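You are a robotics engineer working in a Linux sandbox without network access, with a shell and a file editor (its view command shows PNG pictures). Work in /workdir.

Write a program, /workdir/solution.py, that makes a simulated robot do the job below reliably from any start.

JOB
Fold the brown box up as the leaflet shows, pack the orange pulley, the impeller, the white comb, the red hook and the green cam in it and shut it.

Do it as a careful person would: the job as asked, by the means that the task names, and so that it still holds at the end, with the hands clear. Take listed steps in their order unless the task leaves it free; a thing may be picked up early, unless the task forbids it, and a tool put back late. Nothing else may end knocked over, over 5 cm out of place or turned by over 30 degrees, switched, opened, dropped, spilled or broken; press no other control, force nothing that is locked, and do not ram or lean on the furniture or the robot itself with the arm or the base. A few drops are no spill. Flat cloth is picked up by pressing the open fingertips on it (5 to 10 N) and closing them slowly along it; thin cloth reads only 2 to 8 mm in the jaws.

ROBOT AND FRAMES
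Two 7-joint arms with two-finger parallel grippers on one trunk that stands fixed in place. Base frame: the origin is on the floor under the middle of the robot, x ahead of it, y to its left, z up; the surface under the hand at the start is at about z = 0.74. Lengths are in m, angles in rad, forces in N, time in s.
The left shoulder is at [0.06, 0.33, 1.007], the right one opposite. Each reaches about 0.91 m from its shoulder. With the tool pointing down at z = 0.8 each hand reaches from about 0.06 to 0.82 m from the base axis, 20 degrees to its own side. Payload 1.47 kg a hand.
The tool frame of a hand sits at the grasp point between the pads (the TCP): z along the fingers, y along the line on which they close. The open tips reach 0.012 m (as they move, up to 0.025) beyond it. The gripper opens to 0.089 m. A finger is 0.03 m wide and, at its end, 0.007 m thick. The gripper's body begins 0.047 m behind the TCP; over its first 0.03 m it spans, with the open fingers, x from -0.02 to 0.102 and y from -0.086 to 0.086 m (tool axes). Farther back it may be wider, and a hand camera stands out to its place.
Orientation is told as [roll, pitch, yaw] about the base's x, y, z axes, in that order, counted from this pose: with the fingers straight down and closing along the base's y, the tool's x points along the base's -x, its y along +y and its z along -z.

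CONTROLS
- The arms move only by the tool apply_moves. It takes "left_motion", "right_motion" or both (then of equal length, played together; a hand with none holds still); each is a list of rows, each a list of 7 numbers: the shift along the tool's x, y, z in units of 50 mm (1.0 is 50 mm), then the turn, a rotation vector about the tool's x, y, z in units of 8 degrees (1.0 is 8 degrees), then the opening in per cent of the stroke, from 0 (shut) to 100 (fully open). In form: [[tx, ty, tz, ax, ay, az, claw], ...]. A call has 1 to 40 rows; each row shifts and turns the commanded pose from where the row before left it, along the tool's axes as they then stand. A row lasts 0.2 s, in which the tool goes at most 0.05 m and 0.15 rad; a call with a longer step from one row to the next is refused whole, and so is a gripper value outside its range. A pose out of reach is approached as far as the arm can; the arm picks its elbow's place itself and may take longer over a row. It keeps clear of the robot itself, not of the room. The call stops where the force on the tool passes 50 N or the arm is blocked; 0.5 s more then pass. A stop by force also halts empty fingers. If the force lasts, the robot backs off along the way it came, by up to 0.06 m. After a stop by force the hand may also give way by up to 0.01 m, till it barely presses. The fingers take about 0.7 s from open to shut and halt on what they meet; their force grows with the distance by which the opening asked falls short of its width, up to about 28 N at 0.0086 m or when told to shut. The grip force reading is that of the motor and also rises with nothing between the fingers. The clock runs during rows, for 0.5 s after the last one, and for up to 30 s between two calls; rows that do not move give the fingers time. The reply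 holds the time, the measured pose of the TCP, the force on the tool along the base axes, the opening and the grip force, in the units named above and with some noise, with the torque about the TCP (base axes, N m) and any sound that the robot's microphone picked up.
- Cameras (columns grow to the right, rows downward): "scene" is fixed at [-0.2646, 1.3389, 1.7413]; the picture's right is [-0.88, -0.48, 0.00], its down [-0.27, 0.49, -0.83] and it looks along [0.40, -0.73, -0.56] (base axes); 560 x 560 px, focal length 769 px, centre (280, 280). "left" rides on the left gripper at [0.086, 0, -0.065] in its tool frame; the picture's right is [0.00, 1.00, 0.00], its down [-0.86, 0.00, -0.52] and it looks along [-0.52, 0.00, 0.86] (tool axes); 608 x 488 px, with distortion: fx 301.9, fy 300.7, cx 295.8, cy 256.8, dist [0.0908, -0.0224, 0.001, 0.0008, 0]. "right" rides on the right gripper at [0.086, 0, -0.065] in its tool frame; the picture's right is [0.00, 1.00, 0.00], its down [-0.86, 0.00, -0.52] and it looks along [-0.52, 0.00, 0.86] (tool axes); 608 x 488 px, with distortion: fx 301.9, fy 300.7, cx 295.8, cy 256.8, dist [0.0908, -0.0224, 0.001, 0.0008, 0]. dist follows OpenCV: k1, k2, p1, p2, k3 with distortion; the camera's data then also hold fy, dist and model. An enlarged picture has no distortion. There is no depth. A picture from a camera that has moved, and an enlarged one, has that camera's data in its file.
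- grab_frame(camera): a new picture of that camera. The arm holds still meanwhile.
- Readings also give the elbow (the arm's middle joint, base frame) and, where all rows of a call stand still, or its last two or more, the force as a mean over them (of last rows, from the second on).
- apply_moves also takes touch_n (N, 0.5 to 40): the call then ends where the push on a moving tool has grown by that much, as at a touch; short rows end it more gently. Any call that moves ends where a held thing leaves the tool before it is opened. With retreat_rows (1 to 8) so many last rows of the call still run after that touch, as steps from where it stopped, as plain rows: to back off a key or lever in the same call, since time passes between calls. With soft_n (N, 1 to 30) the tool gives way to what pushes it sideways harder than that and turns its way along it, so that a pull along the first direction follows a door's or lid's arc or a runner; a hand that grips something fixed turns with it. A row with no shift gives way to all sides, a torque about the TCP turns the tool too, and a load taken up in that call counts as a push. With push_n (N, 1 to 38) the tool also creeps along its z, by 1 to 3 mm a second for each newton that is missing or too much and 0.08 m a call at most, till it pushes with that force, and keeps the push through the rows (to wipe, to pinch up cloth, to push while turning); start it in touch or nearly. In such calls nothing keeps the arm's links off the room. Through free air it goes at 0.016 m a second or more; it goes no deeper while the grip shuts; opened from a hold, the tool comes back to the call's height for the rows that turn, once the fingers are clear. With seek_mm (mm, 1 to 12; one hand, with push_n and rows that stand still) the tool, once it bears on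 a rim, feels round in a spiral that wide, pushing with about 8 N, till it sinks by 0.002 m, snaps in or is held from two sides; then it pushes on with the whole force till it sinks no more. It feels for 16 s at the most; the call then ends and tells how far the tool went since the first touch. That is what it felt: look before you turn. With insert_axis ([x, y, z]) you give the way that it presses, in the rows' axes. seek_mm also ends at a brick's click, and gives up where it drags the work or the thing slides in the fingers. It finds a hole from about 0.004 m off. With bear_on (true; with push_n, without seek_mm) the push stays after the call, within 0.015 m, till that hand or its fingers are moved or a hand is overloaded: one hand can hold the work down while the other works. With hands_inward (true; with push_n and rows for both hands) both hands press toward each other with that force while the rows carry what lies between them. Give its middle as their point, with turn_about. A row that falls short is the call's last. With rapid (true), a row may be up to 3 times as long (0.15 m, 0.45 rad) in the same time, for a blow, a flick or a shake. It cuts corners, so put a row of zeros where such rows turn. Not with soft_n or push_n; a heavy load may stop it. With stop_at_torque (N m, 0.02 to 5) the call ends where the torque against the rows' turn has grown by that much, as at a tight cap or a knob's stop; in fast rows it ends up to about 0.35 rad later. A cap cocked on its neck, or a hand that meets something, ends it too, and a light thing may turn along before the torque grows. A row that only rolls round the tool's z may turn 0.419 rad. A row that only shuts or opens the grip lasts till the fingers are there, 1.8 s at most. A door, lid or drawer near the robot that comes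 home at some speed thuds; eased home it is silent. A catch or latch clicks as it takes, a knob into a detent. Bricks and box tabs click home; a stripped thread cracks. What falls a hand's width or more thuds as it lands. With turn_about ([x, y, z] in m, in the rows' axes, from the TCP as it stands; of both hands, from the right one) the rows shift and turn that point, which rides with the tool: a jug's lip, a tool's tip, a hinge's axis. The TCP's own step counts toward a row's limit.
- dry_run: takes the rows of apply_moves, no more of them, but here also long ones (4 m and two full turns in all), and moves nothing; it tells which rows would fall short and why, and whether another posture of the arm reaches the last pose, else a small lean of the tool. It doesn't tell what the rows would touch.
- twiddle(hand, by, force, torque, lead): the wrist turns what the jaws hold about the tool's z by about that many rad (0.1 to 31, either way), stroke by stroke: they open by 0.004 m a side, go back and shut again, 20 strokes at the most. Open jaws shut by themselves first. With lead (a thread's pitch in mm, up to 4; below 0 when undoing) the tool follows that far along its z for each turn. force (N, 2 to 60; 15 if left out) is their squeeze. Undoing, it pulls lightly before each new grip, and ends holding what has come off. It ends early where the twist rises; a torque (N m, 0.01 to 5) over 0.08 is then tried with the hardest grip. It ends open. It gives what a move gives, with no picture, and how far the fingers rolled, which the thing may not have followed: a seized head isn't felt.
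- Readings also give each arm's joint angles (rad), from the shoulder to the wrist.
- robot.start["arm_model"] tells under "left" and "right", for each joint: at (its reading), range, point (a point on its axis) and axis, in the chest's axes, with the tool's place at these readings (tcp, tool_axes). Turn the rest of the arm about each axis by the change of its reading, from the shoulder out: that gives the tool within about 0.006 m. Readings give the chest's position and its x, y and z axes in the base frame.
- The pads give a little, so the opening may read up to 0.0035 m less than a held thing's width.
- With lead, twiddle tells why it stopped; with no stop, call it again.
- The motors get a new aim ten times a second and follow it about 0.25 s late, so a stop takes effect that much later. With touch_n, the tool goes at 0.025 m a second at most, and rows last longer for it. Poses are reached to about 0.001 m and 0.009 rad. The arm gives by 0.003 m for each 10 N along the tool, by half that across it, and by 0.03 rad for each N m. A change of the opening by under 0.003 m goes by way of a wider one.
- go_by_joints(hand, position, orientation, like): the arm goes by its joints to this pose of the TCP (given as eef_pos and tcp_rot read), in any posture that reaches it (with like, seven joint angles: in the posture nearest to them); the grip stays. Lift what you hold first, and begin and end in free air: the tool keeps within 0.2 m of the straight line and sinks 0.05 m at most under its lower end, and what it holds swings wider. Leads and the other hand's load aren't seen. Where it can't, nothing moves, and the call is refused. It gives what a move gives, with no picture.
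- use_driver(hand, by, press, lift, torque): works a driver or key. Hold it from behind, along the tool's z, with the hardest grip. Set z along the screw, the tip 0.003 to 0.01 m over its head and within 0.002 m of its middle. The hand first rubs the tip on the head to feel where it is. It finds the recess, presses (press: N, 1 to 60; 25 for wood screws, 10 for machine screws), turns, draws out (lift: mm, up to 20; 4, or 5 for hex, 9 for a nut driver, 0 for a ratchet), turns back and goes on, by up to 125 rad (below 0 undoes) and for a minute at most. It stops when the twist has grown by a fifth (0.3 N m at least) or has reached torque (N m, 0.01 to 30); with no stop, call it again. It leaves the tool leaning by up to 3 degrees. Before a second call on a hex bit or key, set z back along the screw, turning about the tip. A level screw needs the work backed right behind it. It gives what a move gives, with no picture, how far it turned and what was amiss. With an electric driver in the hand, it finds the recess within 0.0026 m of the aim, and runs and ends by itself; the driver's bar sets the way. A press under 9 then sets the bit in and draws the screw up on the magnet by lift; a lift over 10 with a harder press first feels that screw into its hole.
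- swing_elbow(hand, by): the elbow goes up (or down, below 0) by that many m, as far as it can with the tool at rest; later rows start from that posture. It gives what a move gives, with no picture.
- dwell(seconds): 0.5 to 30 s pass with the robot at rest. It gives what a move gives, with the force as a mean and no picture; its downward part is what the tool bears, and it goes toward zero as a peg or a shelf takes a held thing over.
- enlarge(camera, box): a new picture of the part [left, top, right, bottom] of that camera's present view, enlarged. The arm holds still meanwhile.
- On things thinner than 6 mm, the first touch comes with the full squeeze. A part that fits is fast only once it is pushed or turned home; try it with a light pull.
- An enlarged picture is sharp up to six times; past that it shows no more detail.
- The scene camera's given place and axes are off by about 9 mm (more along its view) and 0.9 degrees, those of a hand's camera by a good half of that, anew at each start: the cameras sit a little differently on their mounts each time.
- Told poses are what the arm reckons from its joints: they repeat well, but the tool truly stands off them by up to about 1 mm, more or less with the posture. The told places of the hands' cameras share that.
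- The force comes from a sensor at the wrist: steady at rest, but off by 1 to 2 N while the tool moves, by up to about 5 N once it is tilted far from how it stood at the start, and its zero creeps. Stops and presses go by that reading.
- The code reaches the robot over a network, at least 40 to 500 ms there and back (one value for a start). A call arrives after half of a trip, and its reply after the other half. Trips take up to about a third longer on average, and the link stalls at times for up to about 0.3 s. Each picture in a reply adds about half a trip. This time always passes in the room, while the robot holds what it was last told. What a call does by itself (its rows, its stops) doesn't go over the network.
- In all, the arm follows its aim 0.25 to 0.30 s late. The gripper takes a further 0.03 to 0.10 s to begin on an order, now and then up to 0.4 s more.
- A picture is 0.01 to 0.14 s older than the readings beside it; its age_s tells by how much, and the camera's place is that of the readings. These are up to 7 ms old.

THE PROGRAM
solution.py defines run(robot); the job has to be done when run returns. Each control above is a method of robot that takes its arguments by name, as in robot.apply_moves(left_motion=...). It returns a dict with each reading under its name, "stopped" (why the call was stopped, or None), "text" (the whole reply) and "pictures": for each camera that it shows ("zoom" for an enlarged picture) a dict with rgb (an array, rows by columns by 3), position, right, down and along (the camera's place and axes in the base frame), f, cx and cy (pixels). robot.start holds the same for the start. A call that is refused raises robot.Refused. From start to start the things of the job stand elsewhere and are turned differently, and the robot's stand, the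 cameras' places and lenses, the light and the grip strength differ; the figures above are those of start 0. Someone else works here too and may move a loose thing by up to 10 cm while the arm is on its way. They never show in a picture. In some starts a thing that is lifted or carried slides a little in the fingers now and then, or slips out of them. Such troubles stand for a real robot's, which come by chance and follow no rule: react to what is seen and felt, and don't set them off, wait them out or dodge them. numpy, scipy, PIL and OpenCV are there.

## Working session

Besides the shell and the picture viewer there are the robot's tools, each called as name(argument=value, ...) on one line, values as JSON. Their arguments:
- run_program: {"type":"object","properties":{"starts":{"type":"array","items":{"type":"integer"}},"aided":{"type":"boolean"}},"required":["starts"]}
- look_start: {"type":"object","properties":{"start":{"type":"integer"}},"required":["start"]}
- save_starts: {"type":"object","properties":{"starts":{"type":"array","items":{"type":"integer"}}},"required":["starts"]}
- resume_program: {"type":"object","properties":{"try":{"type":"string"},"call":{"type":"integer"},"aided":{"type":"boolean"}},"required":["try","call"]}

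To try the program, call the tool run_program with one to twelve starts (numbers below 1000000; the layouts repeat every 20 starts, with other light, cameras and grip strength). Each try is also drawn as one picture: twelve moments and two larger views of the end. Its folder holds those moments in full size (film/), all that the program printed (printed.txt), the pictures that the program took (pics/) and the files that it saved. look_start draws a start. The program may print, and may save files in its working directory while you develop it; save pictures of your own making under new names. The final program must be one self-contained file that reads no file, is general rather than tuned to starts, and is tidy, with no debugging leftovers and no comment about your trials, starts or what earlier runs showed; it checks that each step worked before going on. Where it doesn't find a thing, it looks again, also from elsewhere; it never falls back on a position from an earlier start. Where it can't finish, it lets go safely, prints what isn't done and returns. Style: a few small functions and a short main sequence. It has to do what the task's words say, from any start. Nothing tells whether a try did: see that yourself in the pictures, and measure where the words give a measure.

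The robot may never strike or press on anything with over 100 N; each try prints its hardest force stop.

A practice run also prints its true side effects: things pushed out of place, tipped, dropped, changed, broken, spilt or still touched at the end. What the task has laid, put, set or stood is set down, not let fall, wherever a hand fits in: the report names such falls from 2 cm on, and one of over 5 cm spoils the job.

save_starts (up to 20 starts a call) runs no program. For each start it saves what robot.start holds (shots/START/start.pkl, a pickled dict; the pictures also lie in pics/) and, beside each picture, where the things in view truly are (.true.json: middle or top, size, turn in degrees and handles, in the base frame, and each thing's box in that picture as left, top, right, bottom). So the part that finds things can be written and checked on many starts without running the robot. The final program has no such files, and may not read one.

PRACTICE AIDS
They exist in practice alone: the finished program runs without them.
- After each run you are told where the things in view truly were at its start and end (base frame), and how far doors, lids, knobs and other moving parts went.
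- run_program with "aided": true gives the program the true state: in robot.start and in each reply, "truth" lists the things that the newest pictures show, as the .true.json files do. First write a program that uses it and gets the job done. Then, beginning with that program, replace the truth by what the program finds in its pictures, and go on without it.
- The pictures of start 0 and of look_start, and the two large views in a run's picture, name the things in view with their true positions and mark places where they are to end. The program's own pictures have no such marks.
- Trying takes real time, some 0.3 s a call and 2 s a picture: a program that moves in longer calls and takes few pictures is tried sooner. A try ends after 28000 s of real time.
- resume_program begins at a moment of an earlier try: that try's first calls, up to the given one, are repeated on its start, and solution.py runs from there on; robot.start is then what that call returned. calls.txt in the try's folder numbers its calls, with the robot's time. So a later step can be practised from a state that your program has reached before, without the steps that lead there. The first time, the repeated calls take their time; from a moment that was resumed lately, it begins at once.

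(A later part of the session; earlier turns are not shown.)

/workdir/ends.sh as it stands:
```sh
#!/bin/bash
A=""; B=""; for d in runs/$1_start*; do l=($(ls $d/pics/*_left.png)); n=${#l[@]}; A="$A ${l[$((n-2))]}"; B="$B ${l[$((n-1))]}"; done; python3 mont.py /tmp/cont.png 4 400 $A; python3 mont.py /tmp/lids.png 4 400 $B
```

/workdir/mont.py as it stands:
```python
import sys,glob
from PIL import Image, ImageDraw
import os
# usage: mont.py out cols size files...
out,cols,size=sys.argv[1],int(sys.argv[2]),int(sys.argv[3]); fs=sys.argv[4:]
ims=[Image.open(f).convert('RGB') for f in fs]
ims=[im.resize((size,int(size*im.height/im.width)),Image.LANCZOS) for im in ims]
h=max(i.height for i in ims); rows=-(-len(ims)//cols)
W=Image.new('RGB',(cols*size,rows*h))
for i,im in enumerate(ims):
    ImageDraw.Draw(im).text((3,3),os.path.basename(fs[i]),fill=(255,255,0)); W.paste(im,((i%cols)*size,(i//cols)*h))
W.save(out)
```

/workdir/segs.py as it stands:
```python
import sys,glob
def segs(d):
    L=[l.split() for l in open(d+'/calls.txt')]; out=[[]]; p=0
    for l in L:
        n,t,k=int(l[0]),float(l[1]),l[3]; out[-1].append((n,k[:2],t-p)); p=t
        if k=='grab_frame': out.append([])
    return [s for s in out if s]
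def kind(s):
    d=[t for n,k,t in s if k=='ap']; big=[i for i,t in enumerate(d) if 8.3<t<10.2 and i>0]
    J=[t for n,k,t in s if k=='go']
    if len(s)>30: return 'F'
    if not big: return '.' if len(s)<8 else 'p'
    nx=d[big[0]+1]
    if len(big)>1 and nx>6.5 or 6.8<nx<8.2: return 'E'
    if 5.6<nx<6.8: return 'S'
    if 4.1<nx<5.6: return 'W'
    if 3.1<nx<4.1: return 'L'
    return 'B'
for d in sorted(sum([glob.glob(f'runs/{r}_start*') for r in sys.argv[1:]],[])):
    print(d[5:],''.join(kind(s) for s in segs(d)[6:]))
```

run_program(starts=[600,607,608,609,610,612,613,614,615,618,619,639])

```text
start 600: the program ran to its end; ended at 838 s after 364 calls; force stops 0; side effects: none; picture: runs/116_start600/film.png
truly, at the start (base frame, m): brown box middle [0.451, 0.135, 0.741], turned 33.0 degrees; orange pulley middle [0.684, -0.104, 0.748], turned -110.0 degrees; brown box inside top [0.45, 0.136, 0.743], turned 33.0 degrees; impeller middle [0.348, -0.099, 0.748], turned -176.0 degrees; white comb middle [0.577, -0.171, 0.748], turned 38.0 degrees; red hook middle [0.481, -0.138, 0.748], turned -45.0 degrees; green cam middle [0.654, -0.028, 0.748], turned -107.0 degrees; brown box back wall middle [0.391, 0.225, 0.741], turned to -0.0 degrees (shut 90.0, open 0.0); yellow lead middle [0.424, -0.3, 0.743]; brown box right side middle [0.545, 0.197, 0.741], turned to -0.0 degrees (shut 90.0, open 0.0); brown box right back ear middle [0.486, 0.287, 0.741], turned to 0.0 degrees (shut 90.0, open 0.0); brown box left side middle [0.356, 0.073, 0.741], turned to -0.0 degrees (shut 90.0, open 0.0); brown box left back ear middle [0.297, 0.163, 0.741], turned to 0.0 degrees (shut 90.0, open 0.0); brown box front wall middle [0.51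, 0.045, 0.741], turned to -0.0 degrees (shut 90.0, open 0.0); yellow plug middle [0.534, -0.276, 0.745], turned -90.0 degrees; brown box lid middle [0.335, 0.311, 0.741], turned to -0.0 degrees (shut 90.0, open 0.0)
truly, at the end (base frame, m): brown box middle [0.455, 0.058, 0.741], turned 0.0 degrees; brown box back wall middle [0.454, 0.139, 0.768], turned to 89.7 degrees (shut 90.0, open 0.0); brown box wall top middle [0.455, -0.021, 0.795], turned to 81.5 degrees (shut 90.0, open 0.0); brown box lid middle [0.455, 0.063, 0.791], turned to 92.8 degrees (shut 90.0, open 0.0); brown box front wall middle [0.455, -0.024, 0.768], turned to 89.5 degrees (shut 90.0, open 0.0); brown box inner wall middle [0.455, -0.017, 0.769], turned to 97.6 degrees (shut 90.0, open 0.0); brown box left lid wing middle [0.374, 0.06, 0.771], turned to 94.1 degrees (shut 90.0, open 0.0); brown box right lid wing middle [0.535, 0.061, 0.771], turned to 94.5 degrees (shut 90.0, open 0.0); brown box left side middle [0.368, 0.057, 0.768], turned to 89.5 degrees (shut 90.0, open 0.0); brown box right side middle [0.541, 0.058, 0.768], turned to 89.5 degrees (shut 90.0, open 0.0); yellow plug middle [0.534, -0.276, 0.745], turned -90.0 degrees; yellow lead middle [0.424, -0.3, 0.743]; yellow plug middle [0.534, -0.324, 0.745], turned -90.0 degrees; red lead middle [0.425, -0.415, 0.743]; box leaflet middle [0.855, 0.128, 0.873], turned -88.0 degrees
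truly, parts that move: brown box back wall turns from 90 (shut) to 0 (open) degrees: -0 at the start, -1.2 to 91.1 on the way, 89.7 at the end; brown box right side turns from 90 (shut) to 0 (open) degrees: -0 at the start, -0 to 144.6 on the way, 89.5 at the end; brown box right back ear turns from 90 (shut) to 0 (open) degrees: 0 at the start, -22.9 to 153.3 on the way, 89.6 at the end; brown box left side turns from 90 (shut) to 0 (open) degrees: -0 at the start, -0 to 145.5 on the way, 89.5 at the end; brown box left back ear turns from 90 (shut) to 0 (open) degrees: 0 at the start, -25.3 to 153 on the way, 89.6 at the end; brown box front wall turns from 90 (shut) to 0 (open) degrees: -0 at the start, -0 to 92 on the way, 89.5 at the end; brown box lid turns from 90 (shut) to 0 (open) degrees: -0 at the start, -0.3 to 92.8 on the way, 92.8 at the end; brown box left front ear turns from 90 (shut) to 0 (open) degrees: -0 at the start, -25.4 to 153 on the way, 89.6 at the end
The box is folded, packed and shut.

start 607: the program ran to its end; ended at 876 s after 364 calls; force stops 0; side effects: none; picture: runs/116_start607/film.png
truly, at the start (base frame, m): brown box middle [0.488, 0.058, 0.741], turned -26.0 degrees; orange pulley middle [0.452, -0.194, 0.748], turned -76.0 degrees; brown box inside top [0.489, 0.059, 0.743], turned -26.0 degrees; impeller middle [0.594, -0.224, 0.748], turned -89.0 degrees; white comb middle [0.693, -0.187, 0.748], turned 117.0 degrees; red hook middle [0.614, -0.134, 0.748], turned 87.0 degrees; green cam middle [0.673, -0.047, 0.748], turned 143.0 degrees; brown box back wall middle [0.536, 0.155, 0.741], turned to -0.0 degrees (shut 90.0, open 0.0); brown box right back ear middle [0.637, 0.104, 0.741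], turned to 0.0 degrees (shut 90.0, open 0.0); brown box right side middle [0.59, 0.008, 0.741], turned to -0.0 degrees (shut 90.0, open 0.0); brown box left back ear middle [0.434, 0.204, 0.741], turned to 0.0 degrees (shut 90.0, open 0.0); brown box lid middle [0.581, 0.247, 0.741], turned to 0.0 degrees (shut 90.0, open 0.0); brown box left side middle [0.387, 0.108, 0.741], turned to -0.0 degrees (shut 90.0, open 0.0); brown box right lid wing middle [0.675, 0.205, 0.741], turned to 0.0 degrees (shut 90.0, open 0.0); brown box front wall middle [0.441, -0.039, 0.741], turned to -0.0 degrees (shut 90.0, open 0.0); brown box right front ear middle [0.542, -0.089, 0.741], turned to -0.0 degrees (shut 90.0, open 0.0)
truly, at the end (base frame, m): brown box middle [0.454, 0.05, 0.741], turned 0.0 degrees; brown box back wall middle [0.455, 0.131, 0.768], turned to 90.0 degrees (shut 90.0, open 0.0); brown box wall top middle [0.454, -0.029, 0.795], turned to 82.4 degrees (shut 90.0, open 0.0); brown box lid middle [0.454, 0.055, 0.791], turned to 92.5 degrees (shut 90.0, open 0.0); brown box front wall middle [0.454, -0.032, 0.768], turned to 89.5 degrees (shut 90.0, open 0.0); brown box inner wall middle [0.454, -0.025, 0.769], turned to 96.8 degrees (shut 90.0, open 0.0); brown box left lid wing middle [0.374, 0.053, 0.771], turned to 94.9 degrees (shut 90.0, open 0.0); brown box right lid wing middle [0.534, 0.052, 0.771], turned to 95.7 degrees (shut 90.0, open 0.0); brown box left side middle [0.368, 0.05, 0.768], turned to 89.5 degrees (shut 90.0, open 0.0); brown box right side middle [0.541, 0.049, 0.768], turned to 89.5 degrees (shut 90.0, open 0.0); yellow plug middle [0.534, -0.326, 0.745], turned -90.0 degrees; yellow lead middle [0.424, -0.35, 0.743]; yellow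 plug middle [0.534, -0.374, 0.745], turned -90.0 degrees; red plug middle [0.534, -0.441, 0.745], turned -90.0 degrees; red lead middle [0.425, -0.465, 0.743]; red plug middle [0.534, -0.489, 0.745], turned -90.0 degrees
truly, parts that move: brown box back wall turns from 90 (shut) to 0 (open) degrees: -0 at the start, -1 to 91 on the way, 90 at the end; brown box right back ear turns from 90 (shut) to 0 (open) degrees: 0 at the start, -25.5 to 154.1 on the way, 89.6 at the end; brown box right side turns from 90 (shut) to 0 (open) degrees: -0 at the start, -0 to 145.6 on the way, 89.5 at the end; brown box left back ear turns from 90 (shut) to 0 (open) degrees: 0 at the start, -26.7 to 152.7 on the way, 89.6 at the end; brown box lid turns from 90 (shut) to 0 (open) degrees: 0 at the start, -0.3 to 92.5 on the way, 92.5 at the end; brown box left side turns from 90 (shut) to 0 (open) degrees: -0 at the start, -0 to 146 on the way, 89.5 at the end; brown box right lid wing turns from 90 (shut) to 0 (open) degrees: 0 at the start, 0 to 165.1 on the way, 95.7 at the end; brown box front wall turns from 90 (shut) to 0 (open) degrees: -0 at the start, -0 to 91.1 on the way, 89.5 at the end
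The box is folded, packed and shut.

start 608: the program ran to its end; ended at 944 s after 365 calls; force stops 0; side effects: none; picture: runs/116_start608/film.png
truly, at the start (base frame, m): brown box middle [0.545, 0.174, 0.741], turned 1.0 degrees; orange pulley middle [0.432, -0.076, 0.748], turned -133.0 degrees; brown box inside top [0.545, 0.176, 0.743], turned 1.0 degrees; impeller middle [0.681, -0.095, 0.748], turned -97.0 degrees; white comb middle [0.361, -0.205, 0.748], turned 150.0 degrees; red hook middle [0.504, -0.142, 0.748], turned -132.0 degrees; green cam middle [0.59, -0.12, 0.748], turned 25.0 degrees; brown box left side middle [0.432, 0.172, 0.741], turned to -0.0 degrees (shut 90.0, open 0.0); brown box left back ear middle [0.43, 0.28, 0.741], turned to 0.0 degrees (shut 90.0, open 0.0); brown box left front ear middle [0.434, 0.065, 0.741], turned to -0.0 degrees (shut 90.0, open 0.0); yellow lead middle [0.424, -0.3, 0.743]; yellow plug middle [0.534, -0.276, 0.745], turned -90.0 degrees; brown box back wall middle [0.543, 0.282, 0.741], turned to -0.0 degrees (shut 90.0, open 0.0); brown box front wall middle [0.547, 0.066, 0.741], turned to -0.0 degrees (shut 90.0, open 0.0); yellow plug middle [0.534, -0.324, 0.745], turned -90.0 degrees; brown box left lid wing middle [0.439, 0.387, 0.741], turned to 0.0 degrees (shut 90.0, open 0.0)
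truly, at the end (base frame, m): brown box back wall middle [0.454, 0.172, 0.768], turned to 89.0 degrees (shut 90.0, open 0.0); brown box wall top middle [0.455, 0.012, 0.795], turned to 82.1 degrees (shut 90.0, open 0.0); brown box lid middle [0.454, 0.096, 0.791], turned to 93.5 degrees (shut 90.0, open 0.0); brown box front wall middle [0.455, 0.008, 0.768], turned to 89.5 degrees (shut 90.0, open 0.0); brown box inner wall middle [0.455, 0.015, 0.769], turned to 97.1 degrees (shut 90.0, open 0.0); brown box left lid wing middle [0.375, 0.093, 0.771], turned to 96.0 degrees (shut 90.0, open 0.0); brown box right lid wing middle [0.534, 0.094, 0.771], turned to 95.9 degrees (shut 90.0, open 0.0); brown box left side middle [0.368, 0.09, 0.768], turned to 89.6 degrees (shut 90.0, open 0.0); brown box right side middle [0.541, 0.091, 0.768], turned to 89.6 degrees (shut 90.0, open 0.0); yellow plug middle [0.534, -0.276, 0.745], turned -90.0 degrees; yellow lead middle [0.424, -0.3, 0.743]; yellow plug middle [0.534, -0.324, 0.745], turned -90.0 degrees; red plug middle [0.534, -0.391, 0.745], turned -90.0 degrees; red lead middle [0.425, -0.415, 0.743]; red plug middle [0.534, -0.439, 0.745], turned -90.0 degrees; box leaflet middle [0.843, 0.078, 0.873], turned -83.0 degrees
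truly, parts that move: brown box left side turns from 90 (shut) to 0 (open) degrees: -0 at the start, -0 to 145.4 on the way, 89.6 at the end; brown box left back ear turns from 90 (shut) to 0 (open) degrees: 0 at the start, -25.2 to 153.5 on the way, 89.5 at the end; brown box left front ear turns from 90 (shut) to 0 (open) degrees: -0 at the start, -25.2 to 152.6 on the way, 89.6 at the end; brown box back wall turns from 90 (shut) to 0 (open) degrees: -0 at the start, -1 to 90.8 on the way, 89 at the end; brown box front wall turns from 90 (shut) to 0 (open) degrees: -0 at the start, -0 to 90.8 on the way, 89.5 at the end; brown box left lid wing turns from 90 (shut) to 0 (open) degrees: 0 at the start, 0 to 164.6 on the way, 96 at the end; brown box wall top turns from 90 (shut) to 0 (open) degrees: -0 at the start, -0.2 to 97.8 on the way, 82.1 at the end; brown box lid turns from 90 (shut) to 0 (open) degrees: 0 at the start, -0.2 to 93.5 on the way, 93.5 at the end
The box is folded, packed and shut.

start 609: the program ran to its end; ended at 949 s after 403 calls; force stops 1, the hardest at 50 N; side effects: none; picture: runs/116_start609/film.png
truly, at the start (base frame, m): brown box middle [0.364, 0.045, 0.741], turned -5.0 degrees; orange pulley middle [0.537, -0.132, 0.748], turned 78.0 degrees; brown box inside top [0.364, 0.047, 0.743], turned -5.0 degrees; impeller middle [0.509, -0.207, 0.748], turned 32.0 degrees; white comb middle [0.393, -0.231, 0.748], turned -35.0 degrees; red hook middle [0.565, -0.004, 0.748], turned -126.0 degrees; green cam middle [0.554, 0.135, 0.748], turned -127.0 degrees; yellow plug middle [0.484, -0.276, 0.745], turned -90.0 degrees; yellow plug middle [0.484, -0.324, 0.745], turned -90.0 degrees; red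 plug middle [0.484, -0.391, 0.745], turned -90.0 degrees; red plug middle [0.484, -0.439, 0.745], turned -90.0 degrees; yellow lead middle [0.374, -0.3, 0.743]; brown box right back ear middle [0.486, 0.142, 0.741], turned to 0.0 degrees (shut 90.0, open 0.0); brown box back wall middle [0.374, 0.153, 0.741], turned to -0.0 degrees (shut 90.0, open 0.0); brown box right lid wing middle [0.486, 0.25, 0.741], turned to 0.0 degrees (shut 90.0, open 0.0); brown box lid middle [0.383, 0.256, 0.741], turned to 0.0 degrees (shut 90.0, open 0.0)
truly, at the end (base frame, m): brown box middle [0.407, 0.058, 0.741], turned 0.0 degrees; brown box back wall middle [0.407, 0.141, 0.768], turned to 88.6 degrees (shut 90.0, open 0.0); brown box wall top middle [0.407, -0.02, 0.795], turned to 82.2 degrees (shut 90.0, open 0.0); brown box lid middle [0.407, 0.065, 0.792], turned to 93.6 degrees (shut 90.0, open 0.0); brown box front wall middle [0.407, -0.023, 0.768], turned to 89.5 degrees (shut 90.0, open 0.0); brown box inner wall middle [0.407, -0.016, 0.769], turned to 97.0 degrees (shut 90.0, open 0.0); brown box left lid wing middle [0.327, 0.062, 0.771], turned to 96.0 degrees (shut 90.0, open 0.0); brown box right lid wing middle [0.487, 0.062, 0.771], turned to 95.3 degrees (shut 90.0, open 0.0); brown box left side middle [0.32, 0.059, 0.768], turned to 89.6 degrees (shut 90.0, open 0.0); brown box right side middle [0.494, 0.058, 0.768], turned to 89.6 degrees (shut 90.0, open 0.0); yellow plug middle [0.484, -0.276, 0.745], turned -90.0 degrees; yellow lead middle [0.374, -0.3, 0.743]; yellow plug middle [0.484, -0.324, 0.745], turned -90.0 degrees; red plug middle [0.484, -0.391, 0.745], turned -90.0 degrees; red lead middle [0.375, -0.415, 0.743]; red plug middle [0.484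, -0.439, 0.745], turned -90.0 degrees
truly, parts that move: brown box right back ear turns from 90 (shut) to 0 (open) degrees: 0 at the start, -21.6 to 151.7 on the way, 89.5 at the end; brown box back wall turns from 90 (shut) to 0 (open) degrees: -0 at the start, -0.8 to 90.9 on the way, 88.6 at the end; brown box right lid wing turns from 90 (shut) to 0 (open) degrees: 0 at the start, 0 to 164.1 on the way, 95.3 at the end; brown box lid turns from 90 (shut) to 0 (open) degrees: 0 at the start, -0.2 to 93.6 on the way, 93.6 at the end; brown box right side turns from 90 (shut) to 0 (open) degrees: -0 at the start, -0 to 144.2 on the way, 89.6 at the end; brown box inner wall turns from 90 (shut) to 0 (open) degrees: -0 at the start, -0 to 108.1 on the way, 97 at the end; brown box wall top turns from 90 (shut) to 0 (open) degrees: -0 at the start, -0.4 to 97.8 on the way, 82.2 at the end; brown box right front ear turns from 90 (shut) to 0 (open) degrees: -0 at the start, -21.7 to 151 on the way, 89.6 at the end
Snag: stopped in row 26 (right hand): the force on the tool passed its limit at 50 N (the readings are from after the stop)
Snag: the white comb isn't gripped
The box is folded, packed and shut.

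start 610: the program ran to its end; ended at 827 s after 363 calls; force stops 0; side effects: none; picture: runs/116_start610/film.png
truly, at the start (base frame, m): brown box middle [0.4, 0.18, 0.741], turned 1.0 degrees; orange pulley middle [0.331, -0.085, 0.748], turned 23.0 degrees; brown box inside top [0.4, 0.182, 0.743], turned 1.0 degrees; impeller middle [0.444, -0.093, 0.748], turned 101.0 degrees; white comb middle [0.584, 0.038, 0.748], turned -97.0 degrees; red hook middle [0.455, -0.177, 0.748], turned 105.0 degrees; green cam middle [0.368, -0.194, 0.748], turned -44.0 degrees; yellow plug middle [0.434, -0.276, 0.745], turned -90.0 degrees; yellow plug middle [0.434, -0.324, 0.745], turned -90.0 degrees; red plug middle [0.434, -0.391, 0.745], turned -90.0 degrees; red plug middle [0.434, -0.439, 0.745], turned -90.0 degrees; brown box front wall middle [0.403, 0.072, 0.741], turned to -0.0 degrees (shut 90.0, open 0.0); brown box wall top middle [0.403, 0.042, 0.741], turned to -0.0 degrees (shut 90.0, open 0.0); brown box left front ear middle [0.29, 0.07, 0.741], turned to -0.0 degrees (shut 90.0, open 0.0); brown box inner wall middle [0.404, 0.012, 0.741], turned to -0.0 degrees (shut 90.0, open 0.0); brown box left side middle [0.287, 0.177, 0.741], turned to -0.0 degrees (shut 90.0, open 0.0)
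truly, at the end (base frame, m): brown box back wall middle [0.379, 0.149, 0.768], turned to 88.6 degrees (shut 90.0, open 0.0); brown box wall top middle [0.378, -0.011, 0.795], turned to 82.0 degrees (shut 90.0, open 0.0); brown box lid middle [0.379, 0.073, 0.791], turned to 93.9 degrees (shut 90.0, open 0.0); brown box front wall middle [0.378, -0.015, 0.768], turned to 89.5 degrees (shut 90.0, open 0.0); brown box inner wall middle [0.378, -0.008, 0.769], turned to 97.2 degrees (shut 90.0, open 0.0); brown box left lid wing middle [0.299, 0.071, 0.771], turned to 96.4 degrees (shut 90.0, open 0.0); brown box right lid wing middle [0.459, 0.07, 0.771], turned to 95.4 degrees (shut 90.0, open 0.0); brown box left side middle [0.292, 0.068, 0.768], turned to 89.6 degrees (shut 90.0, open 0.0); brown box right side middle [0.465, 0.066, 0.768], turned to 89.6 degrees (shut 90.0, open 0.0); yellow plug middle [0.434, -0.276, 0.745], turned -90.0 degrees; yellow lead middle [0.324, -0.3, 0.743]; yellow plug middle [0.434, -0.324, 0.745], turned -90.0 degrees; red plug middle [0.434, -0.391, 0.745], turned -90.0 degrees; red lead middle [0.325, -0.415, 0.743]; box leaflet middle [0.751, 0.185, 0.873], turned -86.0 degrees
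truly, parts that move: brown box front wall turns from 90 (shut) to 0 (open) degrees: -0 at the start, -0 to 91.1 on the way, 89.5 at the end; brown box wall top turns from 90 (shut) to 0 (open) degrees: -0 at the start, -0.3 to 98.3 on the way, 82 at the end; brown box left front ear turns from 90 (shut) to 0 (open) degrees: -0 at the start, -27.9 to 152.4 on the way, 89.6 at the end; brown box inner wall turns from 90 (shut) to 0 (open) degrees: -0 at the start, -0 to 109.6 on the way, 97.2 at the end; brown box left side turns from 90 (shut) to 0 (open) degrees: -0 at the start, -0 to 146.6 on the way, 89.6 at the end; brown box right front ear turns from 90 (shut) to 0 (open) degrees: -0 at the start, -25.7 to 149.9 on the way, 89.6 at the end; brown box back wall turns from 90 (shut) to 0 (open) degrees: -0 at the start, -1 to 91 on the way, 88.6 at the end; brown box right side turns from 90 (shut) to 0 (open) degrees: -0 at the start, -0 to 145.6 on the way, 89.6 at the end
The box is folded, packed and shut.

start 612: the program ran to its end; ended at 848 s after 365 calls; force stops 0; side effects: none; picture: runs/116_start612/film.png
truly, at the start (base frame, m): brown box middle [0.484, 0.125, 0.741], turned 2.0 degrees; orange pulley middle [0.388, -0.263, 0.748], turned 120.0 degrees; brown box inside top [0.484, 0.127, 0.743], turned 2.0 degrees; impeller middle [0.33, -0.125, 0.748], turned 39.0 degrees; white comb middle [0.549, -0.136, 0.748], turned 57.0 degrees; red hook middle [0.466, -0.276, 0.748], turned -6.0 degrees; green cam middle [0.625, -0.098, 0.748], turned -133.0 degrees; yellow plug middle [0.484, -0.326, 0.745], turned -90.0 degrees; yellow plug middle [0.484, -0.374, 0.745], turned -90.0 degrees; yellow lead middle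 [0.374, -0.35, 0.743]; brown box left side middle [0.371, 0.121, 0.741], turned to -0.0 degrees (shut 90.0, open 0.0); brown box back wall middle [0.481, 0.233, 0.741], turned to -0.0 degrees (shut 90.0, open 0.0); brown box left back ear middle [0.368, 0.229, 0.741], turned to 0.0 degrees (shut 90.0, open 0.0); brown box front wall middle [0.488, 0.017, 0.741], turned to -0.0 degrees (shut 90.0, open 0.0); red plug middle [0.484, -0.441, 0.745], turned -90.0 degrees; brown box left front ear middle [0.375, 0.014, 0.741], turned to -0.0 degrees (shut 90.0, open 0.0)
truly, at the end (base frame, m): brown box back wall middle [0.405, 0.133, 0.768], turned to 89.1 degrees (shut 90.0, open 0.0); brown box wall top middle [0.406, -0.027, 0.795], turned to 82.7 degrees (shut 90.0, open 0.0); brown box lid middle [0.405, 0.057, 0.791], turned to 93.4 degrees (shut 90.0, open 0.0); brown box front wall middle [0.406, -0.03, 0.768], turned to 89.5 degrees (shut 90.0, open 0.0); brown box inner wall middle [0.406, -0.023, 0.769], turned to 96.5 degrees (shut 90.0, open 0.0); brown box left lid wing middle [0.325, 0.054, 0.771], turned to 94.9 degrees (shut 90.0, open 0.0); brown box right lid wing middle [0.486, 0.056, 0.771], turned to 94.5 degrees (shut 90.0, open 0.0); brown box left side middle [0.319, 0.051, 0.768], turned to 89.6 degrees (shut 90.0, open 0.0); brown box right side middle [0.492, 0.052, 0.768], turned to 89.6 degrees (shut 90.0, open 0.0); yellow plug middle [0.484, -0.326, 0.745], turned -90.0 degrees; yellow lead middle [0.374, -0.35, 0.743]; yellow plug middle [0.484, -0.374, 0.745], turned -90.0 degrees; red lead middle [0.375, -0.465, 0.743]; box leaflet middle [0.773, 0.114, 0.873], turned -92.0 degrees
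truly, parts that move: brown box left side turns from 90 (shut) to 0 (open) degrees: -0 at the start, -0 to 146.5 on the way, 89.6 at the end; brown box back wall turns from 90 (shut) to 0 (open) degrees: -0 at the start, -0.9 to 91.1 on the way, 89.1 at the end; brown box left back ear turns from 90 (shut) to 0 (open) degrees: 0 at the start, -27.9 to 154.4 on the way, 89.6 at the end; brown box front wall turns from 90 (shut) to 0 (open) degrees: -0 at the start, -0 to 91 on the way, 89.5 at the end; brown box left front ear turns from 90 (shut) to 0 (open) degrees: -0 at the start, -27.9 to 153.9 on the way, 89.6 at the end; brown box right side turns from 90 (shut) to 0 (open) degrees: -0 at the start, -0 to 145.3 on the way, 89.6 at the end; brown box wall top turns from 90 (shut) to 0 (open) degrees: -0 at the start, -0.2 to 97.5 on the way, 82.7 at the end; brown box right back ear turns from 90 (shut) to 0 (open) degrees: 0 at the start, -24.8 to 154.2 on the way, 89.6 at the end
The box is folded, packed and shut.

start 613: the program ran to its end; ended at 892 s after 364 calls; force stops 0; side effects: none; picture: runs/116_start613/film.png
truly, at the start (base frame, m): brown box middle [0.464, 0.165, 0.741], turned 27.0 degrees; orange pulley middle [0.598, -0.103, 0.748], turned 83.0 degrees; brown box inside top [0.463, 0.167, 0.743], turned 27.0 degrees; impeller middle [0.382, -0.068, 0.748], turned 102.0 degrees; white comb middle [0.715, 0.048, 0.748], turned 169.0 degrees; red hook middle [0.512, -0.07, 0.748], turned -165.0 degrees; green cam middle [0.431, -0.175, 0.748], turned 177.0 degrees; brown box right side middle [0.565, 0.217, 0.741], turned to -0.0 degrees (shut 90.0, open 0.0); brown box back wall middle [0.414, 0.261,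 0.741], turned to -0.0 degrees (shut 90.0, open 0.0); brown box right back ear middle [0.515, 0.312, 0.741], turned to 0.0 degrees (shut 90.0, open 0.0); yellow lead middle [0.424, -0.3, 0.743]; yellow plug middle [0.534, -0.276, 0.745], turned -90.0 degrees; yellow plug middle [0.534, -0.324, 0.745], turned -90.0 degrees; brown box front wall middle [0.513, 0.069, 0.741], turned to -0.0 degrees (shut 90.0, open 0.0); brown box right front ear middle [0.614, 0.121, 0.741], turned to -0.0 degrees (shut 90.0, open 0.0); brown box left side middle [0.363, 0.113, 0.741], turned to -0.0 degrees (shut 90.0, open 0.0)
truly, at the end (base frame, m): brown box back wall middle [0.457, 0.143, 0.768], turned to 88.8 degrees (shut 90.0, open 0.0); brown box wall top middle [0.459, -0.018, 0.795], turned to 82.7 degrees (shut 90.0, open 0.0); brown box lid middle [0.458, 0.067, 0.791], turned to 93.7 degrees (shut 90.0, open 0.0); brown box front wall middle [0.459, -0.021, 0.768], turned to 89.5 degrees (shut 90.0, open 0.0); brown box inner wall middle [0.459, -0.014, 0.769], turned to 96.4 degrees (shut 90.0, open 0.0); brown box lid flap middle [0.459, -0.01, 0.766], turned to 86.3 degrees (shut 90.0, open 0.0); brown box left lid wing middle [0.378, 0.063, 0.771], turned to 94.7 degrees (shut 90.0, open 0.0); brown box right lid wing middle [0.538, 0.065, 0.771], turned to 96.8 degrees (shut 90.0, open 0.0); brown box left side middle [0.371, 0.06, 0.768], turned to 89.6 degrees (shut 90.0, open 0.0); brown box right side middle [0.545, 0.061, 0.768], turned to 89.6 degrees (shut 90.0, open 0.0); yellow plug middle [0.534, -0.276, 0.745], turned -90.0 degrees; yellow lead middle [0.424, -0.3, 0.743]; yellow plug middle [0.534, -0.324, 0.745], turned -90.0 degrees; red plug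 middle [0.534, -0.391, 0.745], turned -90.0 degrees; red lead middle [0.425, -0.415, 0.743]; red plug middle [0.534, -0.439, 0.745], turned -90.0 degrees
truly, parts that move: brown box right side turns from 90 (shut) to 0 (open) degrees: -0 at the start, -0 to 145.4 on the way, 89.6 at the end; brown box back wall turns from 90 (shut) to 0 (open) degrees: -0 at the start, -1.1 to 90.9 on the way, 88.8 at the end; brown box right back ear turns from 90 (shut) to 0 (open) degrees: 0 at the start, -25.1 to 151.9 on the way, 89.5 at the end; brown box front wall turns from 90 (shut) to 0 (open) degrees: -0 at the start, -0 to 90.9 on the way, 89.5 at the end; brown box right front ear turns from 90 (shut) to 0 (open) degrees: -0 at the start, -25.1 to 151.6 on the way, 89.6 at the end; brown box left side turns from 90 (shut) to 0 (open) degrees: -0 at the start, -0 to 146.7 on the way, 89.6 at the end; brown box wall top turns from 90 (shut) to 0 (open) degrees: -0 at the start, -0.4 to 97.7 on the way, 82.7 at the end; brown box left back ear turns from 90 (shut) to 0 (open) degrees: 0 at the start, -27.9 to 153.7 on the way, 89.5 at the end
The box is folded, packed and shut.

start 614: the program ran to its end; ended at 982 s after 363 calls; force stops 0; side effects: none; picture: runs/116_start614/film.png
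truly, at the start (base frame, m): brown box middle [0.465, 0.085, 0.741], turned 6.0 degrees; orange pulley middle [0.319, -0.097, 0.748], turned 173.0 degrees; brown box inside top [0.465, 0.086, 0.743], turned 6.0 degrees; impeller middle [0.568, -0.18, 0.748], turned 129.0 degrees; white comb middle [0.605, -0.264, 0.748], turned -151.0 degrees; red hook middle [0.413, -0.224, 0.748], turned -65.0 degrees; green cam middle [0.587, -0.072, 0.748], turned -125.0 degrees; yellow plug middle [0.434, -0.326, 0.745], turned -90.0 degrees; yellow plug middle [0.434, -0.374, 0.745], turned -90.0 degrees; brown box right side middle [0.578, 0.096, 0.741], turned to -0.0 degrees (shut 90.0, open 0.0); yellow lead middle [0.324, -0.35, 0.743]; red plug middle [0.434, -0.441, 0.745], turned -90.0 degrees; brown box back wall middle [0.455, 0.192, 0.741], turned to -0.0 degrees (shut 90.0, open 0.0); brown box front wall middle [0.476, -0.023, 0.741], turned to -0.0 degrees (shut 90.0, open 0.0); brown box right back ear middle [0.567, 0.203, 0.741], turned to 0.0 degrees (shut 90.0, open 0.0); brown box right front ear middle [0.588, -0.011, 0.741], turned to -0.0 degrees (shut 90.0, open 0.0)
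truly, at the end (base frame, m): brown box back wall middle [0.376, 0.135, 0.768], turned to 89.7 degrees (shut 90.0, open 0.0); brown box wall top middle [0.376, -0.026, 0.795], turned to 81.8 degrees (shut 90.0, open 0.0); brown box lid middle [0.376, 0.058, 0.791], turned to 92.7 degrees (shut 90.0, open 0.0); brown box front wall middle [0.376, -0.029, 0.768], turned to 89.5 degrees (shut 90.0, open 0.0); brown box inner wall middle [0.376, -0.022, 0.769], turned to 97.3 degrees (shut 90.0, open 0.0); brown box right lid wing middle [0.455, 0.056, 0.771], turned to 96.2 degrees (shut 90.0, open 0.0); brown box left lid wing middle [0.296, 0.056, 0.771], turned to 96.0 degrees (shut 90.0, open 0.0); brown box right side middle [0.462, 0.053, 0.768], turned to 89.5 degrees (shut 90.0, open 0.0); brown box left side middle [0.289, 0.053, 0.768], turned to 89.5 degrees (shut 90.0, open 0.0); yellow plug middle [0.434, -0.326, 0.745], turned -90.0 degrees; yellow lead middle [0.324, -0.35, 0.743]; yellow plug middle [0.434, -0.374, 0.745], turned -90.0 degrees; red plug middle [0.434, -0.441, 0.745], turned -90.0 degrees; red lead middle [0.325, -0.465, 0.743]; red plug middle [0.434, -0.489, 0.745], turned -90.0 degrees; box leaflet middle [0.754, 0.059, 0.873], turned -86.0 degrees
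truly, parts that move: brown box right side turns from 90 (shut) to 0 (open) degrees: -0 at the start, -0 to 145.7 on the way, 89.5 at the end; brown box back wall turns from 90 (shut) to 0 (open) degrees: -0 at the start, -0.8 to 90.9 on the way, 89.7 at the end; brown box front wall turns from 90 (shut) to 0 (open) degrees: -0 at the start, -0 to 90.8 on the way, 89.5 at the end; brown box right back ear turns from 90 (shut) to 0 (open) degrees: 0 at the start, -25.8 to 154 on the way, 89.6 at the end; brown box right front ear turns from 90 (shut) to 0 (open) degrees: -0 at the start, -25.8 to 152.8 on the way, 89.6 at the end; brown box wall top turns from 90 (shut) to 0 (open) degrees: -0 at the start, -0.4 to 97.3 on the way, 81.8 at the end; brown box left side turns from 90 (shut) to 0 (open) degrees: -0 at the start, -0 to 145.2 on the way, 89.5 at the end; brown box inner wall turns from 90 (shut) to 0 (open) degrees: -0 at the start, -0 to 109.2 on the way, 97.3 at the end
The box is folded, packed and shut.

start 615: the program ran to its end; ended at 867 s after 362 calls; force stops 0; side effects: none; picture: runs/116_start615/film.png
truly, at the start (base frame, m): brown box middle [0.429, 0.127, 0.741], turned 30.0 degrees; orange pulley middle [0.463, -0.165, 0.748], turned 146.0 degrees; brown box inside top [0.428, 0.129, 0.743], turned 30.0 degrees; impeller middle [0.67, -0.076, 0.748], turned -18.0 degrees; white comb middle [0.633, -0.15, 0.748], turned 113.0 degrees; red hook middle [0.38, -0.111, 0.748], turned -6.0 degrees; green cam middle [0.677, 0.068, 0.748], turned -29.0 degrees; yellow lead middle [0.424, -0.3, 0.743]; yellow plug middle [0.534, -0.276, 0.745], turned -90.0 degrees; brown box left front ear middle [0.386,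 -0.023, 0.741], turned to -0.0 degrees (shut 90.0, open 0.0); brown box inner wall middle [0.514, -0.018, 0.741], turned to -0.0 degrees (shut 90.0, open 0.0); brown box wall top middle [0.499, 0.008, 0.741], turned to -0.0 degrees (shut 90.0, open 0.0); yellow plug middle [0.534, -0.324, 0.745], turned -90.0 degrees; brown box left side middle [0.331, 0.07, 0.741], turned to 0.0 degrees (shut 90.0, open 0.0); brown box back wall middle [0.374, 0.221, 0.741], turned to -0.0 degrees (shut 90.0, open 0.0); brown box left back ear middle [0.277, 0.163, 0.741], turned to 0.0 degrees (shut 90.0, open 0.0)
truly, at the end (base frame, m): brown box back wall middle [0.455, 0.138, 0.768], turned to 90.0 degrees (shut 90.0, open 0.0); brown box wall top middle [0.457, -0.022, 0.795], turned to 82.1 degrees (shut 90.0, open 0.0); brown box lid middle [0.456, 0.061, 0.791], turned to 92.5 degrees (shut 90.0, open 0.0); brown box front wall middle [0.457, -0.026, 0.768], turned to 89.5 degrees (shut 90.0, open 0.0); brown box inner wall middle [0.457, -0.018, 0.769], turned to 97.0 degrees (shut 90.0, open 0.0); brown box left lid wing middle [0.375, 0.058, 0.771], turned to 92.9 degrees (shut 90.0, open 0.0); brown box right lid wing middle [0.536, 0.06, 0.771], turned to 95.0 degrees (shut 90.0, open 0.0); brown box left side middle [0.369, 0.055, 0.768], turned to 89.5 degrees (shut 90.0, open 0.0); brown box right side middle [0.543, 0.057, 0.768], turned to 89.5 degrees (shut 90.0, open 0.0); yellow plug middle [0.534, -0.276, 0.745], turned -90.0 degrees; yellow lead middle [0.424, -0.3, 0.743]; yellow plug middle [0.534, -0.324, 0.745], turned -90.0 degrees; red plug middle [0.534, -0.391, 0.745], turned -90.0 degrees; red lead middle [0.425, -0.415, 0.743]; red plug middle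 [0.534, -0.439, 0.745], turned -90.0 degrees; box leaflet middle [0.837, 0.049, 0.873], turned -87.0 degrees
truly, parts that move: brown box left front ear turns from 90 (shut) to 0 (open) degrees: -0 at the start, -25.4 to 154.5 on the way, 89.6 at the end; brown box inner wall turns from 90 (shut) to 0 (open) degrees: -0 at the start, -0 to 107.7 on the way, 97 at the end; brown box wall top turns from 90 (shut) to 0 (open) degrees: -0 at the start, -0.4 to 98.4 on the way, 82.1 at the end; brown box left side turns from 90 (shut) to 0 (open) degrees: 0 at the start, 0 to 145.5 on the way, 89.5 at the end; brown box back wall turns from 90 (shut) to 0 (open) degrees: -0 at the start, -1.1 to 91 on the way, 90 at the end; brown box left back ear turns from 90 (shut) to 0 (open) degrees: 0 at the start, -25.3 to 153.6 on the way, 89.6 at the end; brown box front wall turns from 90 (shut) to 0 (open) degrees: -0 at the start, -0 to 91.7 on the way, 89.5 at the end; brown box right back ear turns from 90 (shut) to 0 (open) degrees: 0 at the start, -25.8 to 150.3 on the way, 89.6 at the end
The box is folded, packed and shut.

start 618: the program ran to its end; ended at 871 s after 379 calls; force stops 0; side effects: none; picture: runs/116_start618/film.png
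truly, at the start (base frame, m): brown box middle [0.367, 0.132, 0.741], turned -18.0 degrees; orange pulley middle [0.418, -0.17, 0.748], turned 100.0 degrees; brown box inside top [0.368, 0.134, 0.743], turned -18.0 degrees; impeller middle [0.3, -0.114, 0.748], turned -61.0 degrees; white comb middle [0.602, -0.133, 0.748], turned -134.0 degrees; red hook middle [0.482, -0.127, 0.748], turned -86.0 degrees; green cam middle [0.616, 0.118, 0.748], turned 5.0 degrees; yellow plug middle [0.484, -0.226, 0.745], turned -90.0 degrees; brown box back wall middle [0.4, 0.236, 0.741], turned to -0.0 degrees (shut 90.0, open 0.0); yellow lead middle [0.374, -0.25, 0.743]; yellow plug middle [0.484, -0.274, 0.745], turned -90.0 degrees; brown box right back ear middle [0.507, 0.201, 0.741], turned to 0.0 degrees (shut 90.0, open 0.0); brown box right side middle [0.475, 0.098, 0.741], turned to -0.0 degrees (shut 90.0, open 0.0); brown box lid middle [0.431, 0.334, 0.741], turned to 0.0 degrees (shut 90.0, open 0.0); brown box right front ear middle [0.442, -0.004, 0.741], turned to -0.0 degrees (shut 90.0, open 0.0); brown box left back ear middle [0.292, 0.269, 0.741], turned to 0.0 degrees (shut 90.0, open 0.0)
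truly, at the end (base frame, m): brown box middle [0.407, 0.083, 0.741], turned 0.0 degrees; brown box back wall middle [0.407, 0.165, 0.768], turned to 89.9 degrees (shut 90.0, open 0.0); brown box wall top middle [0.407, 0.005, 0.795], turned to 83.6 degrees (shut 90.0, open 0.0); brown box lid middle [0.407, 0.089, 0.791], turned to 92.6 degrees (shut 90.0, open 0.0); brown box front wall middle [0.407, 0.002, 0.768], turned to 89.5 degrees (shut 90.0, open 0.0); brown box inner wall middle [0.407, 0.009, 0.769], turned to 95.6 degrees (shut 90.0, open 0.0); yellow plug middle [0.484, -0.226, 0.745], turned -90.0 degrees; brown box left lid wing middle [0.327, 0.086, 0.771], turned to 95.9 degrees (shut 90.0, open 0.0); brown box right lid wing middle [0.488, 0.086, 0.771], turned to 95.1 degrees (shut 90.0, open 0.0); yellow lead middle [0.374, -0.25, 0.743]; brown box left side middle [0.321, 0.083, 0.768], turned to 89.5 degrees (shut 90.0, open 0.0); brown box right side middle [0.494, 0.083, 0.768], turned to 89.5 degrees (shut 90.0, open 0.0); yellow plug middle [0.484, -0.274, 0.745], turned -90.0 degrees; red plug middle [0.484, -0.341, 0.745], turned -90.0 degrees; red lead middle [0.375, -0.365, 0.743]; red plug middle [0.484, -0.389, 0.745], turned -90.0 degrees
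truly, parts that move: brown box back wall turns from 90 (shut) to 0 (open) degrees: -0 at the start, -0.7 to 91.2 on the way, 89.9 at the end; brown box right back ear turns from 90 (shut) to 0 (open) degrees: 0 at the start, -22.2 to 154.8 on the way, 89.6 at the end; brown box right side turns from 90 (shut) to 0 (open) degrees: -0 at the start, -0 to 144.4 on the way, 89.5 at the end; brown box lid turns from 90 (shut) to 0 (open) degrees: 0 at the start, -0.3 to 92.6 on the way, 92.6 at the end; brown box right front ear turns from 90 (shut) to 0 (open) degrees: -0 at the start, -22.3 to 151.4 on the way, 89.6 at the end; brown box left back ear turns from 90 (shut) to 0 (open) degrees: 0 at the start, -25.3 to 153.2 on the way, 89.6 at the end; brown box inner wall turns from 90 (shut) to 0 (open) degrees: -0 at the start, -0 to 107.5 on the way, 95.6 at the end; brown box left side turns from 90 (shut) to 0 (open) degrees: -0 at the start, -0 to 145.5 on the way, 89.5 at the end
The box is folded, packed and shut.

start 619: the program ran to its end; ended at 888 s after 374 calls; force stops 0; side effects: none; picture: runs/116_start619/film.png
truly, at the start (base frame, m): brown box middle [0.44, 0.177, 0.741], turned 5.0 degrees; orange pulley middle [0.309, -0.096, 0.748], turned -147.0 degrees; brown box inside top [0.44, 0.179, 0.743], turned 5.0 degrees; impeller middle [0.587, -0.146, 0.748], turned -70.0 degrees; white comb middle [0.474, -0.047, 0.748], turned 5.0 degrees; red hook middle [0.395, -0.082, 0.748], turned 52.0 degrees; green cam middle [0.461, -0.102, 0.748], turned -176.0 degrees; yellow plug middle [0.484, -0.226, 0.745], turned -90.0 degrees; yellow lead middle [0.374, -0.25, 0.743]; yellow plug middle [0.484, -0.274, 0.745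], turned -90.0 degrees; brown box front wall middle [0.449, 0.069, 0.741], turned to -0.0 degrees (shut 90.0, open 0.0); brown box wall top middle [0.452, 0.039, 0.741], turned to -0.0 degrees (shut 90.0, open 0.0); brown box left side middle [0.327, 0.167, 0.741], turned to -0.0 degrees (shut 90.0, open 0.0); brown box right side middle [0.552, 0.187, 0.741], turned to -0.0 degrees (shut 90.0, open 0.0); brown box left front ear middle [0.337, 0.06, 0.741], turned to -0.0 degrees (shut 90.0, open 0.0); brown box back wall middle [0.43, 0.285, 0.741], turned to -0.0 degrees (shut 90.0, open 0.0)
truly, at the end (base frame, m): brown box middle [0.405, 0.105, 0.741], turned 0.0 degrees; brown box back wall middle [0.406, 0.188, 0.768], turned to 88.8 degrees (shut 90.0, open 0.0); brown box wall top middle [0.405, 0.027, 0.795], turned to 82.5 degrees (shut 90.0, open 0.0); brown box lid middle [0.405, 0.112, 0.791], turned to 93.7 degrees (shut 90.0, open 0.0); brown box front wall middle [0.405, 0.024, 0.768], turned to 89.5 degrees (shut 90.0, open 0.0); brown box inner wall middle [0.405, 0.031, 0.769], turned to 96.7 degrees (shut 90.0, open 0.0); brown box lid flap middle [0.405, 0.035, 0.766], turned to 86.3 degrees (shut 90.0, open 0.0); brown box left lid wing middle [0.325, 0.109, 0.771], turned to 95.6 degrees (shut 90.0, open 0.0); brown box right lid wing middle [0.486, 0.109, 0.771], turned to 94.9 degrees (shut 90.0, open 0.0); brown box left side middle [0.319, 0.106, 0.768], turned to 89.6 degrees (shut 90.0, open 0.0); brown box right side middle [0.492, 0.105, 0.768], turned to 89.6 degrees (shut 90.0, open 0.0); yellow plug middle [0.484, -0.226, 0.745], turned -90.0 degrees; yellow lead middle [0.374, -0.25, 0.743]; yellow plug middle [0.484, -0.274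, 0.745], turned -90.0 degrees; red plug middle [0.484, -0.341, 0.745], turned -90.0 degrees; red lead middle [0.375, -0.365, 0.743]
truly, parts that move: brown box front wall turns from 90 (shut) to 0 (open) degrees: -0 at the start, -0 to 91 on the way, 89.5 at the end; brown box wall top turns from 90 (shut) to 0 (open) degrees: -0 at the start, -0.3 to 97.5 on the way, 82.5 at the end; brown box left side turns from 90 (shut) to 0 (open) degrees: -0 at the start, -0 to 146.3 on the way, 89.6 at the end; brown box right side turns from 90 (shut) to 0 (open) degrees: -0 at the start, -0 to 144.6 on the way, 89.6 at the end; brown box left front ear turns from 90 (shut) to 0 (open) degrees: -0 at the start, -27.6 to 153 on the way, 89.6 at the end; brown box back wall turns from 90 (shut) to 0 (open) degrees: -0 at the start, -0.9 to 90.9 on the way, 88.8 at the end; brown box left back ear turns from 90 (shut) to 0 (open) degrees: 0 at the start, -27.6 to 152.8 on the way, 89.5 at the end; brown box right back ear turns from 90 (shut) to 0 (open) degrees: 0 at the start, -22.7 to 153.9 on the way, 89.5 at the end
The box is folded, packed and shut.

start 639: the program ran to its end; ended at 873 s after 390 calls; force stops 0; side effects: none; picture: runs/116_start639/film.png
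truly, at the start (base frame, m): brown box middle [0.44, 0.177, 0.741], turned 5.0 degrees; orange pulley middle [0.309, -0.096, 0.748], turned -147.0 degrees; brown box inside top [0.44, 0.179, 0.743], turned 5.0 degrees; impeller middle [0.587, -0.146, 0.748], turned -70.0 degrees; white comb middle [0.474, -0.047, 0.748], turned 5.0 degrees; red hook middle [0.395, -0.082, 0.748], turned 52.0 degrees; green cam middle [0.461, -0.102, 0.748], turned -176.0 degrees; yellow plug middle [0.484, -0.226, 0.745], turned -90.0 degrees; yellow lead middle [0.374, -0.25, 0.743]; yellow plug middle [0.484, -0.274, 0.745], turned -90.0 degrees; brown box front wall middle [0.449, 0.069, 0.741], turned to -0.0 degrees (shut 90.0, open 0.0); brown box wall top middle [0.452, 0.039, 0.741], turned to -0.0 degrees (shut 90.0, open 0.0); brown box inner wall middle [0.455, 0.01, 0.741], turned to -0.0 degrees (shut 90.0, open 0.0); brown box right front ear middle [0.562, 0.08, 0.741], turned to -0.0 degrees (shut 90.0, open 0.0); red plug middle [0.484, -0.341, 0.745], turned -90.0 degrees; brown box right side middle [0.552, 0.187, 0.741], turned to -0.0 degrees (shut 90.0, open 0.0)
truly, at the end (base frame, m): brown box back wall middle [0.406, 0.181, 0.768], turned to 89.7 degrees (shut 90.0, open 0.0); brown box wall top middle [0.403, 0.021, 0.795], turned to 82.6 degrees (shut 90.0, open 0.0); brown box lid middle [0.404, 0.105, 0.791], turned to 92.8 degrees (shut 90.0, open 0.0); brown box front wall middle [0.402, 0.018, 0.768], turned to 89.5 degrees (shut 90.0, open 0.0); brown box inner wall middle [0.403, 0.025, 0.769], turned to 96.6 degrees (shut 90.0, open 0.0); brown box lid flap middle [0.403, 0.029, 0.766], turned to 87.3 degrees (shut 90.0, open 0.0); brown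 box left lid wing middle [0.324, 0.104, 0.771], turned to 95.5 degrees (shut 90.0, open 0.0); brown box right lid wing middle [0.485, 0.101, 0.771], turned to 94.9 degrees (shut 90.0, open 0.0); brown box left side middle [0.318, 0.101, 0.768], turned to 89.5 degrees (shut 90.0, open 0.0); brown box right side middle [0.491, 0.098, 0.768], turned to 89.5 degrees (shut 90.0, open 0.0); yellow plug middle [0.484, -0.226, 0.745], turned -90.0 degrees; yellow lead middle [0.374, -0.25, 0.743]; yellow plug middle [0.484, -0.274, 0.745], turned -90.0 degrees; red plug middle [0.484, -0.341, 0.745], turned -90.0 degrees; red lead middle [0.375, -0.365, 0.743]; box leaflet middle [0.733, 0.229, 0.873], turned -78.0 degrees
truly, parts that move: brown box front wall turns from 90 (shut) to 0 (open) degrees: -0 at the start, -0 to 90.9 on the way, 89.5 at the end; brown box wall top turns from 90 (shut) to 0 (open) degrees: -0 at the start, -0.3 to 97.8 on the way, 82.6 at the end; brown box inner wall turns from 90 (shut) to 0 (open) degrees: -0 at the start, -0 to 108.1 on the way, 96.6 at the end; brown box right front ear turns from 90 (shut) to 0 (open) degrees: -0 at the start, -23.4 to 151.7 on the way, 89.6 at the end; brown box right side turns from 90 (shut) to 0 (open) degrees: -0 at the start, -0 to 144.8 on the way, 89.5 at the end; brown box left front ear turns from 90 (shut) to 0 (open) degrees: -0 at the start, -27.9 to 152.7 on the way, 89.6 at the end; brown box left side turns from 90 (shut) to 0 (open) degrees: -0 at the start, -0 to 146.6 on the way, 89.5 at the end; brown box back wall turns from 90 (shut) to 0 (open) degrees: -0 at the start, -1 to 91.1 on the way, 89.7 at the end
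The box is folded, packed and shut.
```

```bash
cd /workdir && ./ends.sh 116; python3 segs.py 116 | head -40; sed -n 12,45p runs/116_start609/calls.txt | tr '\n' ';'
```

```text
116_start600 ESSEEFpBWWLp.p.p.p.p.p.p
116_start607 ESSEEFpBWWLp.p.p.p.p.p.p
116_start608 SSSEEFpBWWLp.p.p.p.p.p.p
116_start609 pESSEEFpBWWLp.p.p.p.p.p..p.p
116_start610 pSSEEFpBWWLp.p.p.p.p.p.p
116_start612 ESSEEFpBWWLp.p.p.p.p.p.p
116_start613 ESSEEFpBWWLp.p.p.p.p.p.p
116_start614 ESSEEFpBWWLp.p.p.p.p.p.p
116_start615 ESSEEFpBWWLp.p.p.p.p.p.p
116_start618 SSSEEFpBWWLp.p.p.p.p.p.p.p
116_start619 BSSEEFpBWWLp.pp.p.p.p.p.p
116_start639 BSSEEFpBWWLp.pp.p.p.p.p.pp
12 21.5 s go_by_joints;13 21.7 s grab_frame;14 32.3 s apply_moves;15 35.4 s go_by_joints;16 37.7 s go_by_joints;17 40.2 s apply_moves;18 42.2 s apply_moves;19 43.3 s apply_moves;20 46.7 s apply_moves;21 48.8 s apply_moves;22 50.2 s apply_moves;23 55.9 s apply_moves;24 59.7 s apply_moves;25 63.4 s apply_moves;26 64.6 s apply_moves;27 67.3 s go_by_joints;28 69.0 s go_by_joints;29 70.8 s apply_moves;30 71.0 s grab_frame;31 74.2 s apply_moves;32 77.0 s go_by_joints;33 78.5 s go_by_joints;34 81.0 s apply_moves;35 83.0 s apply_moves;36 84.2 s apply_moves;37 86.7 s apply_moves;38 88.9 s apply_moves;39 90.4 s apply_moves;40 99.2 s apply_moves;41 107.9 s apply_moves;42 109.7 s apply_moves;43 111.4 s apply_moves;44 114.1 s go_by_joints;45 115.6 s go_by_joints;
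```

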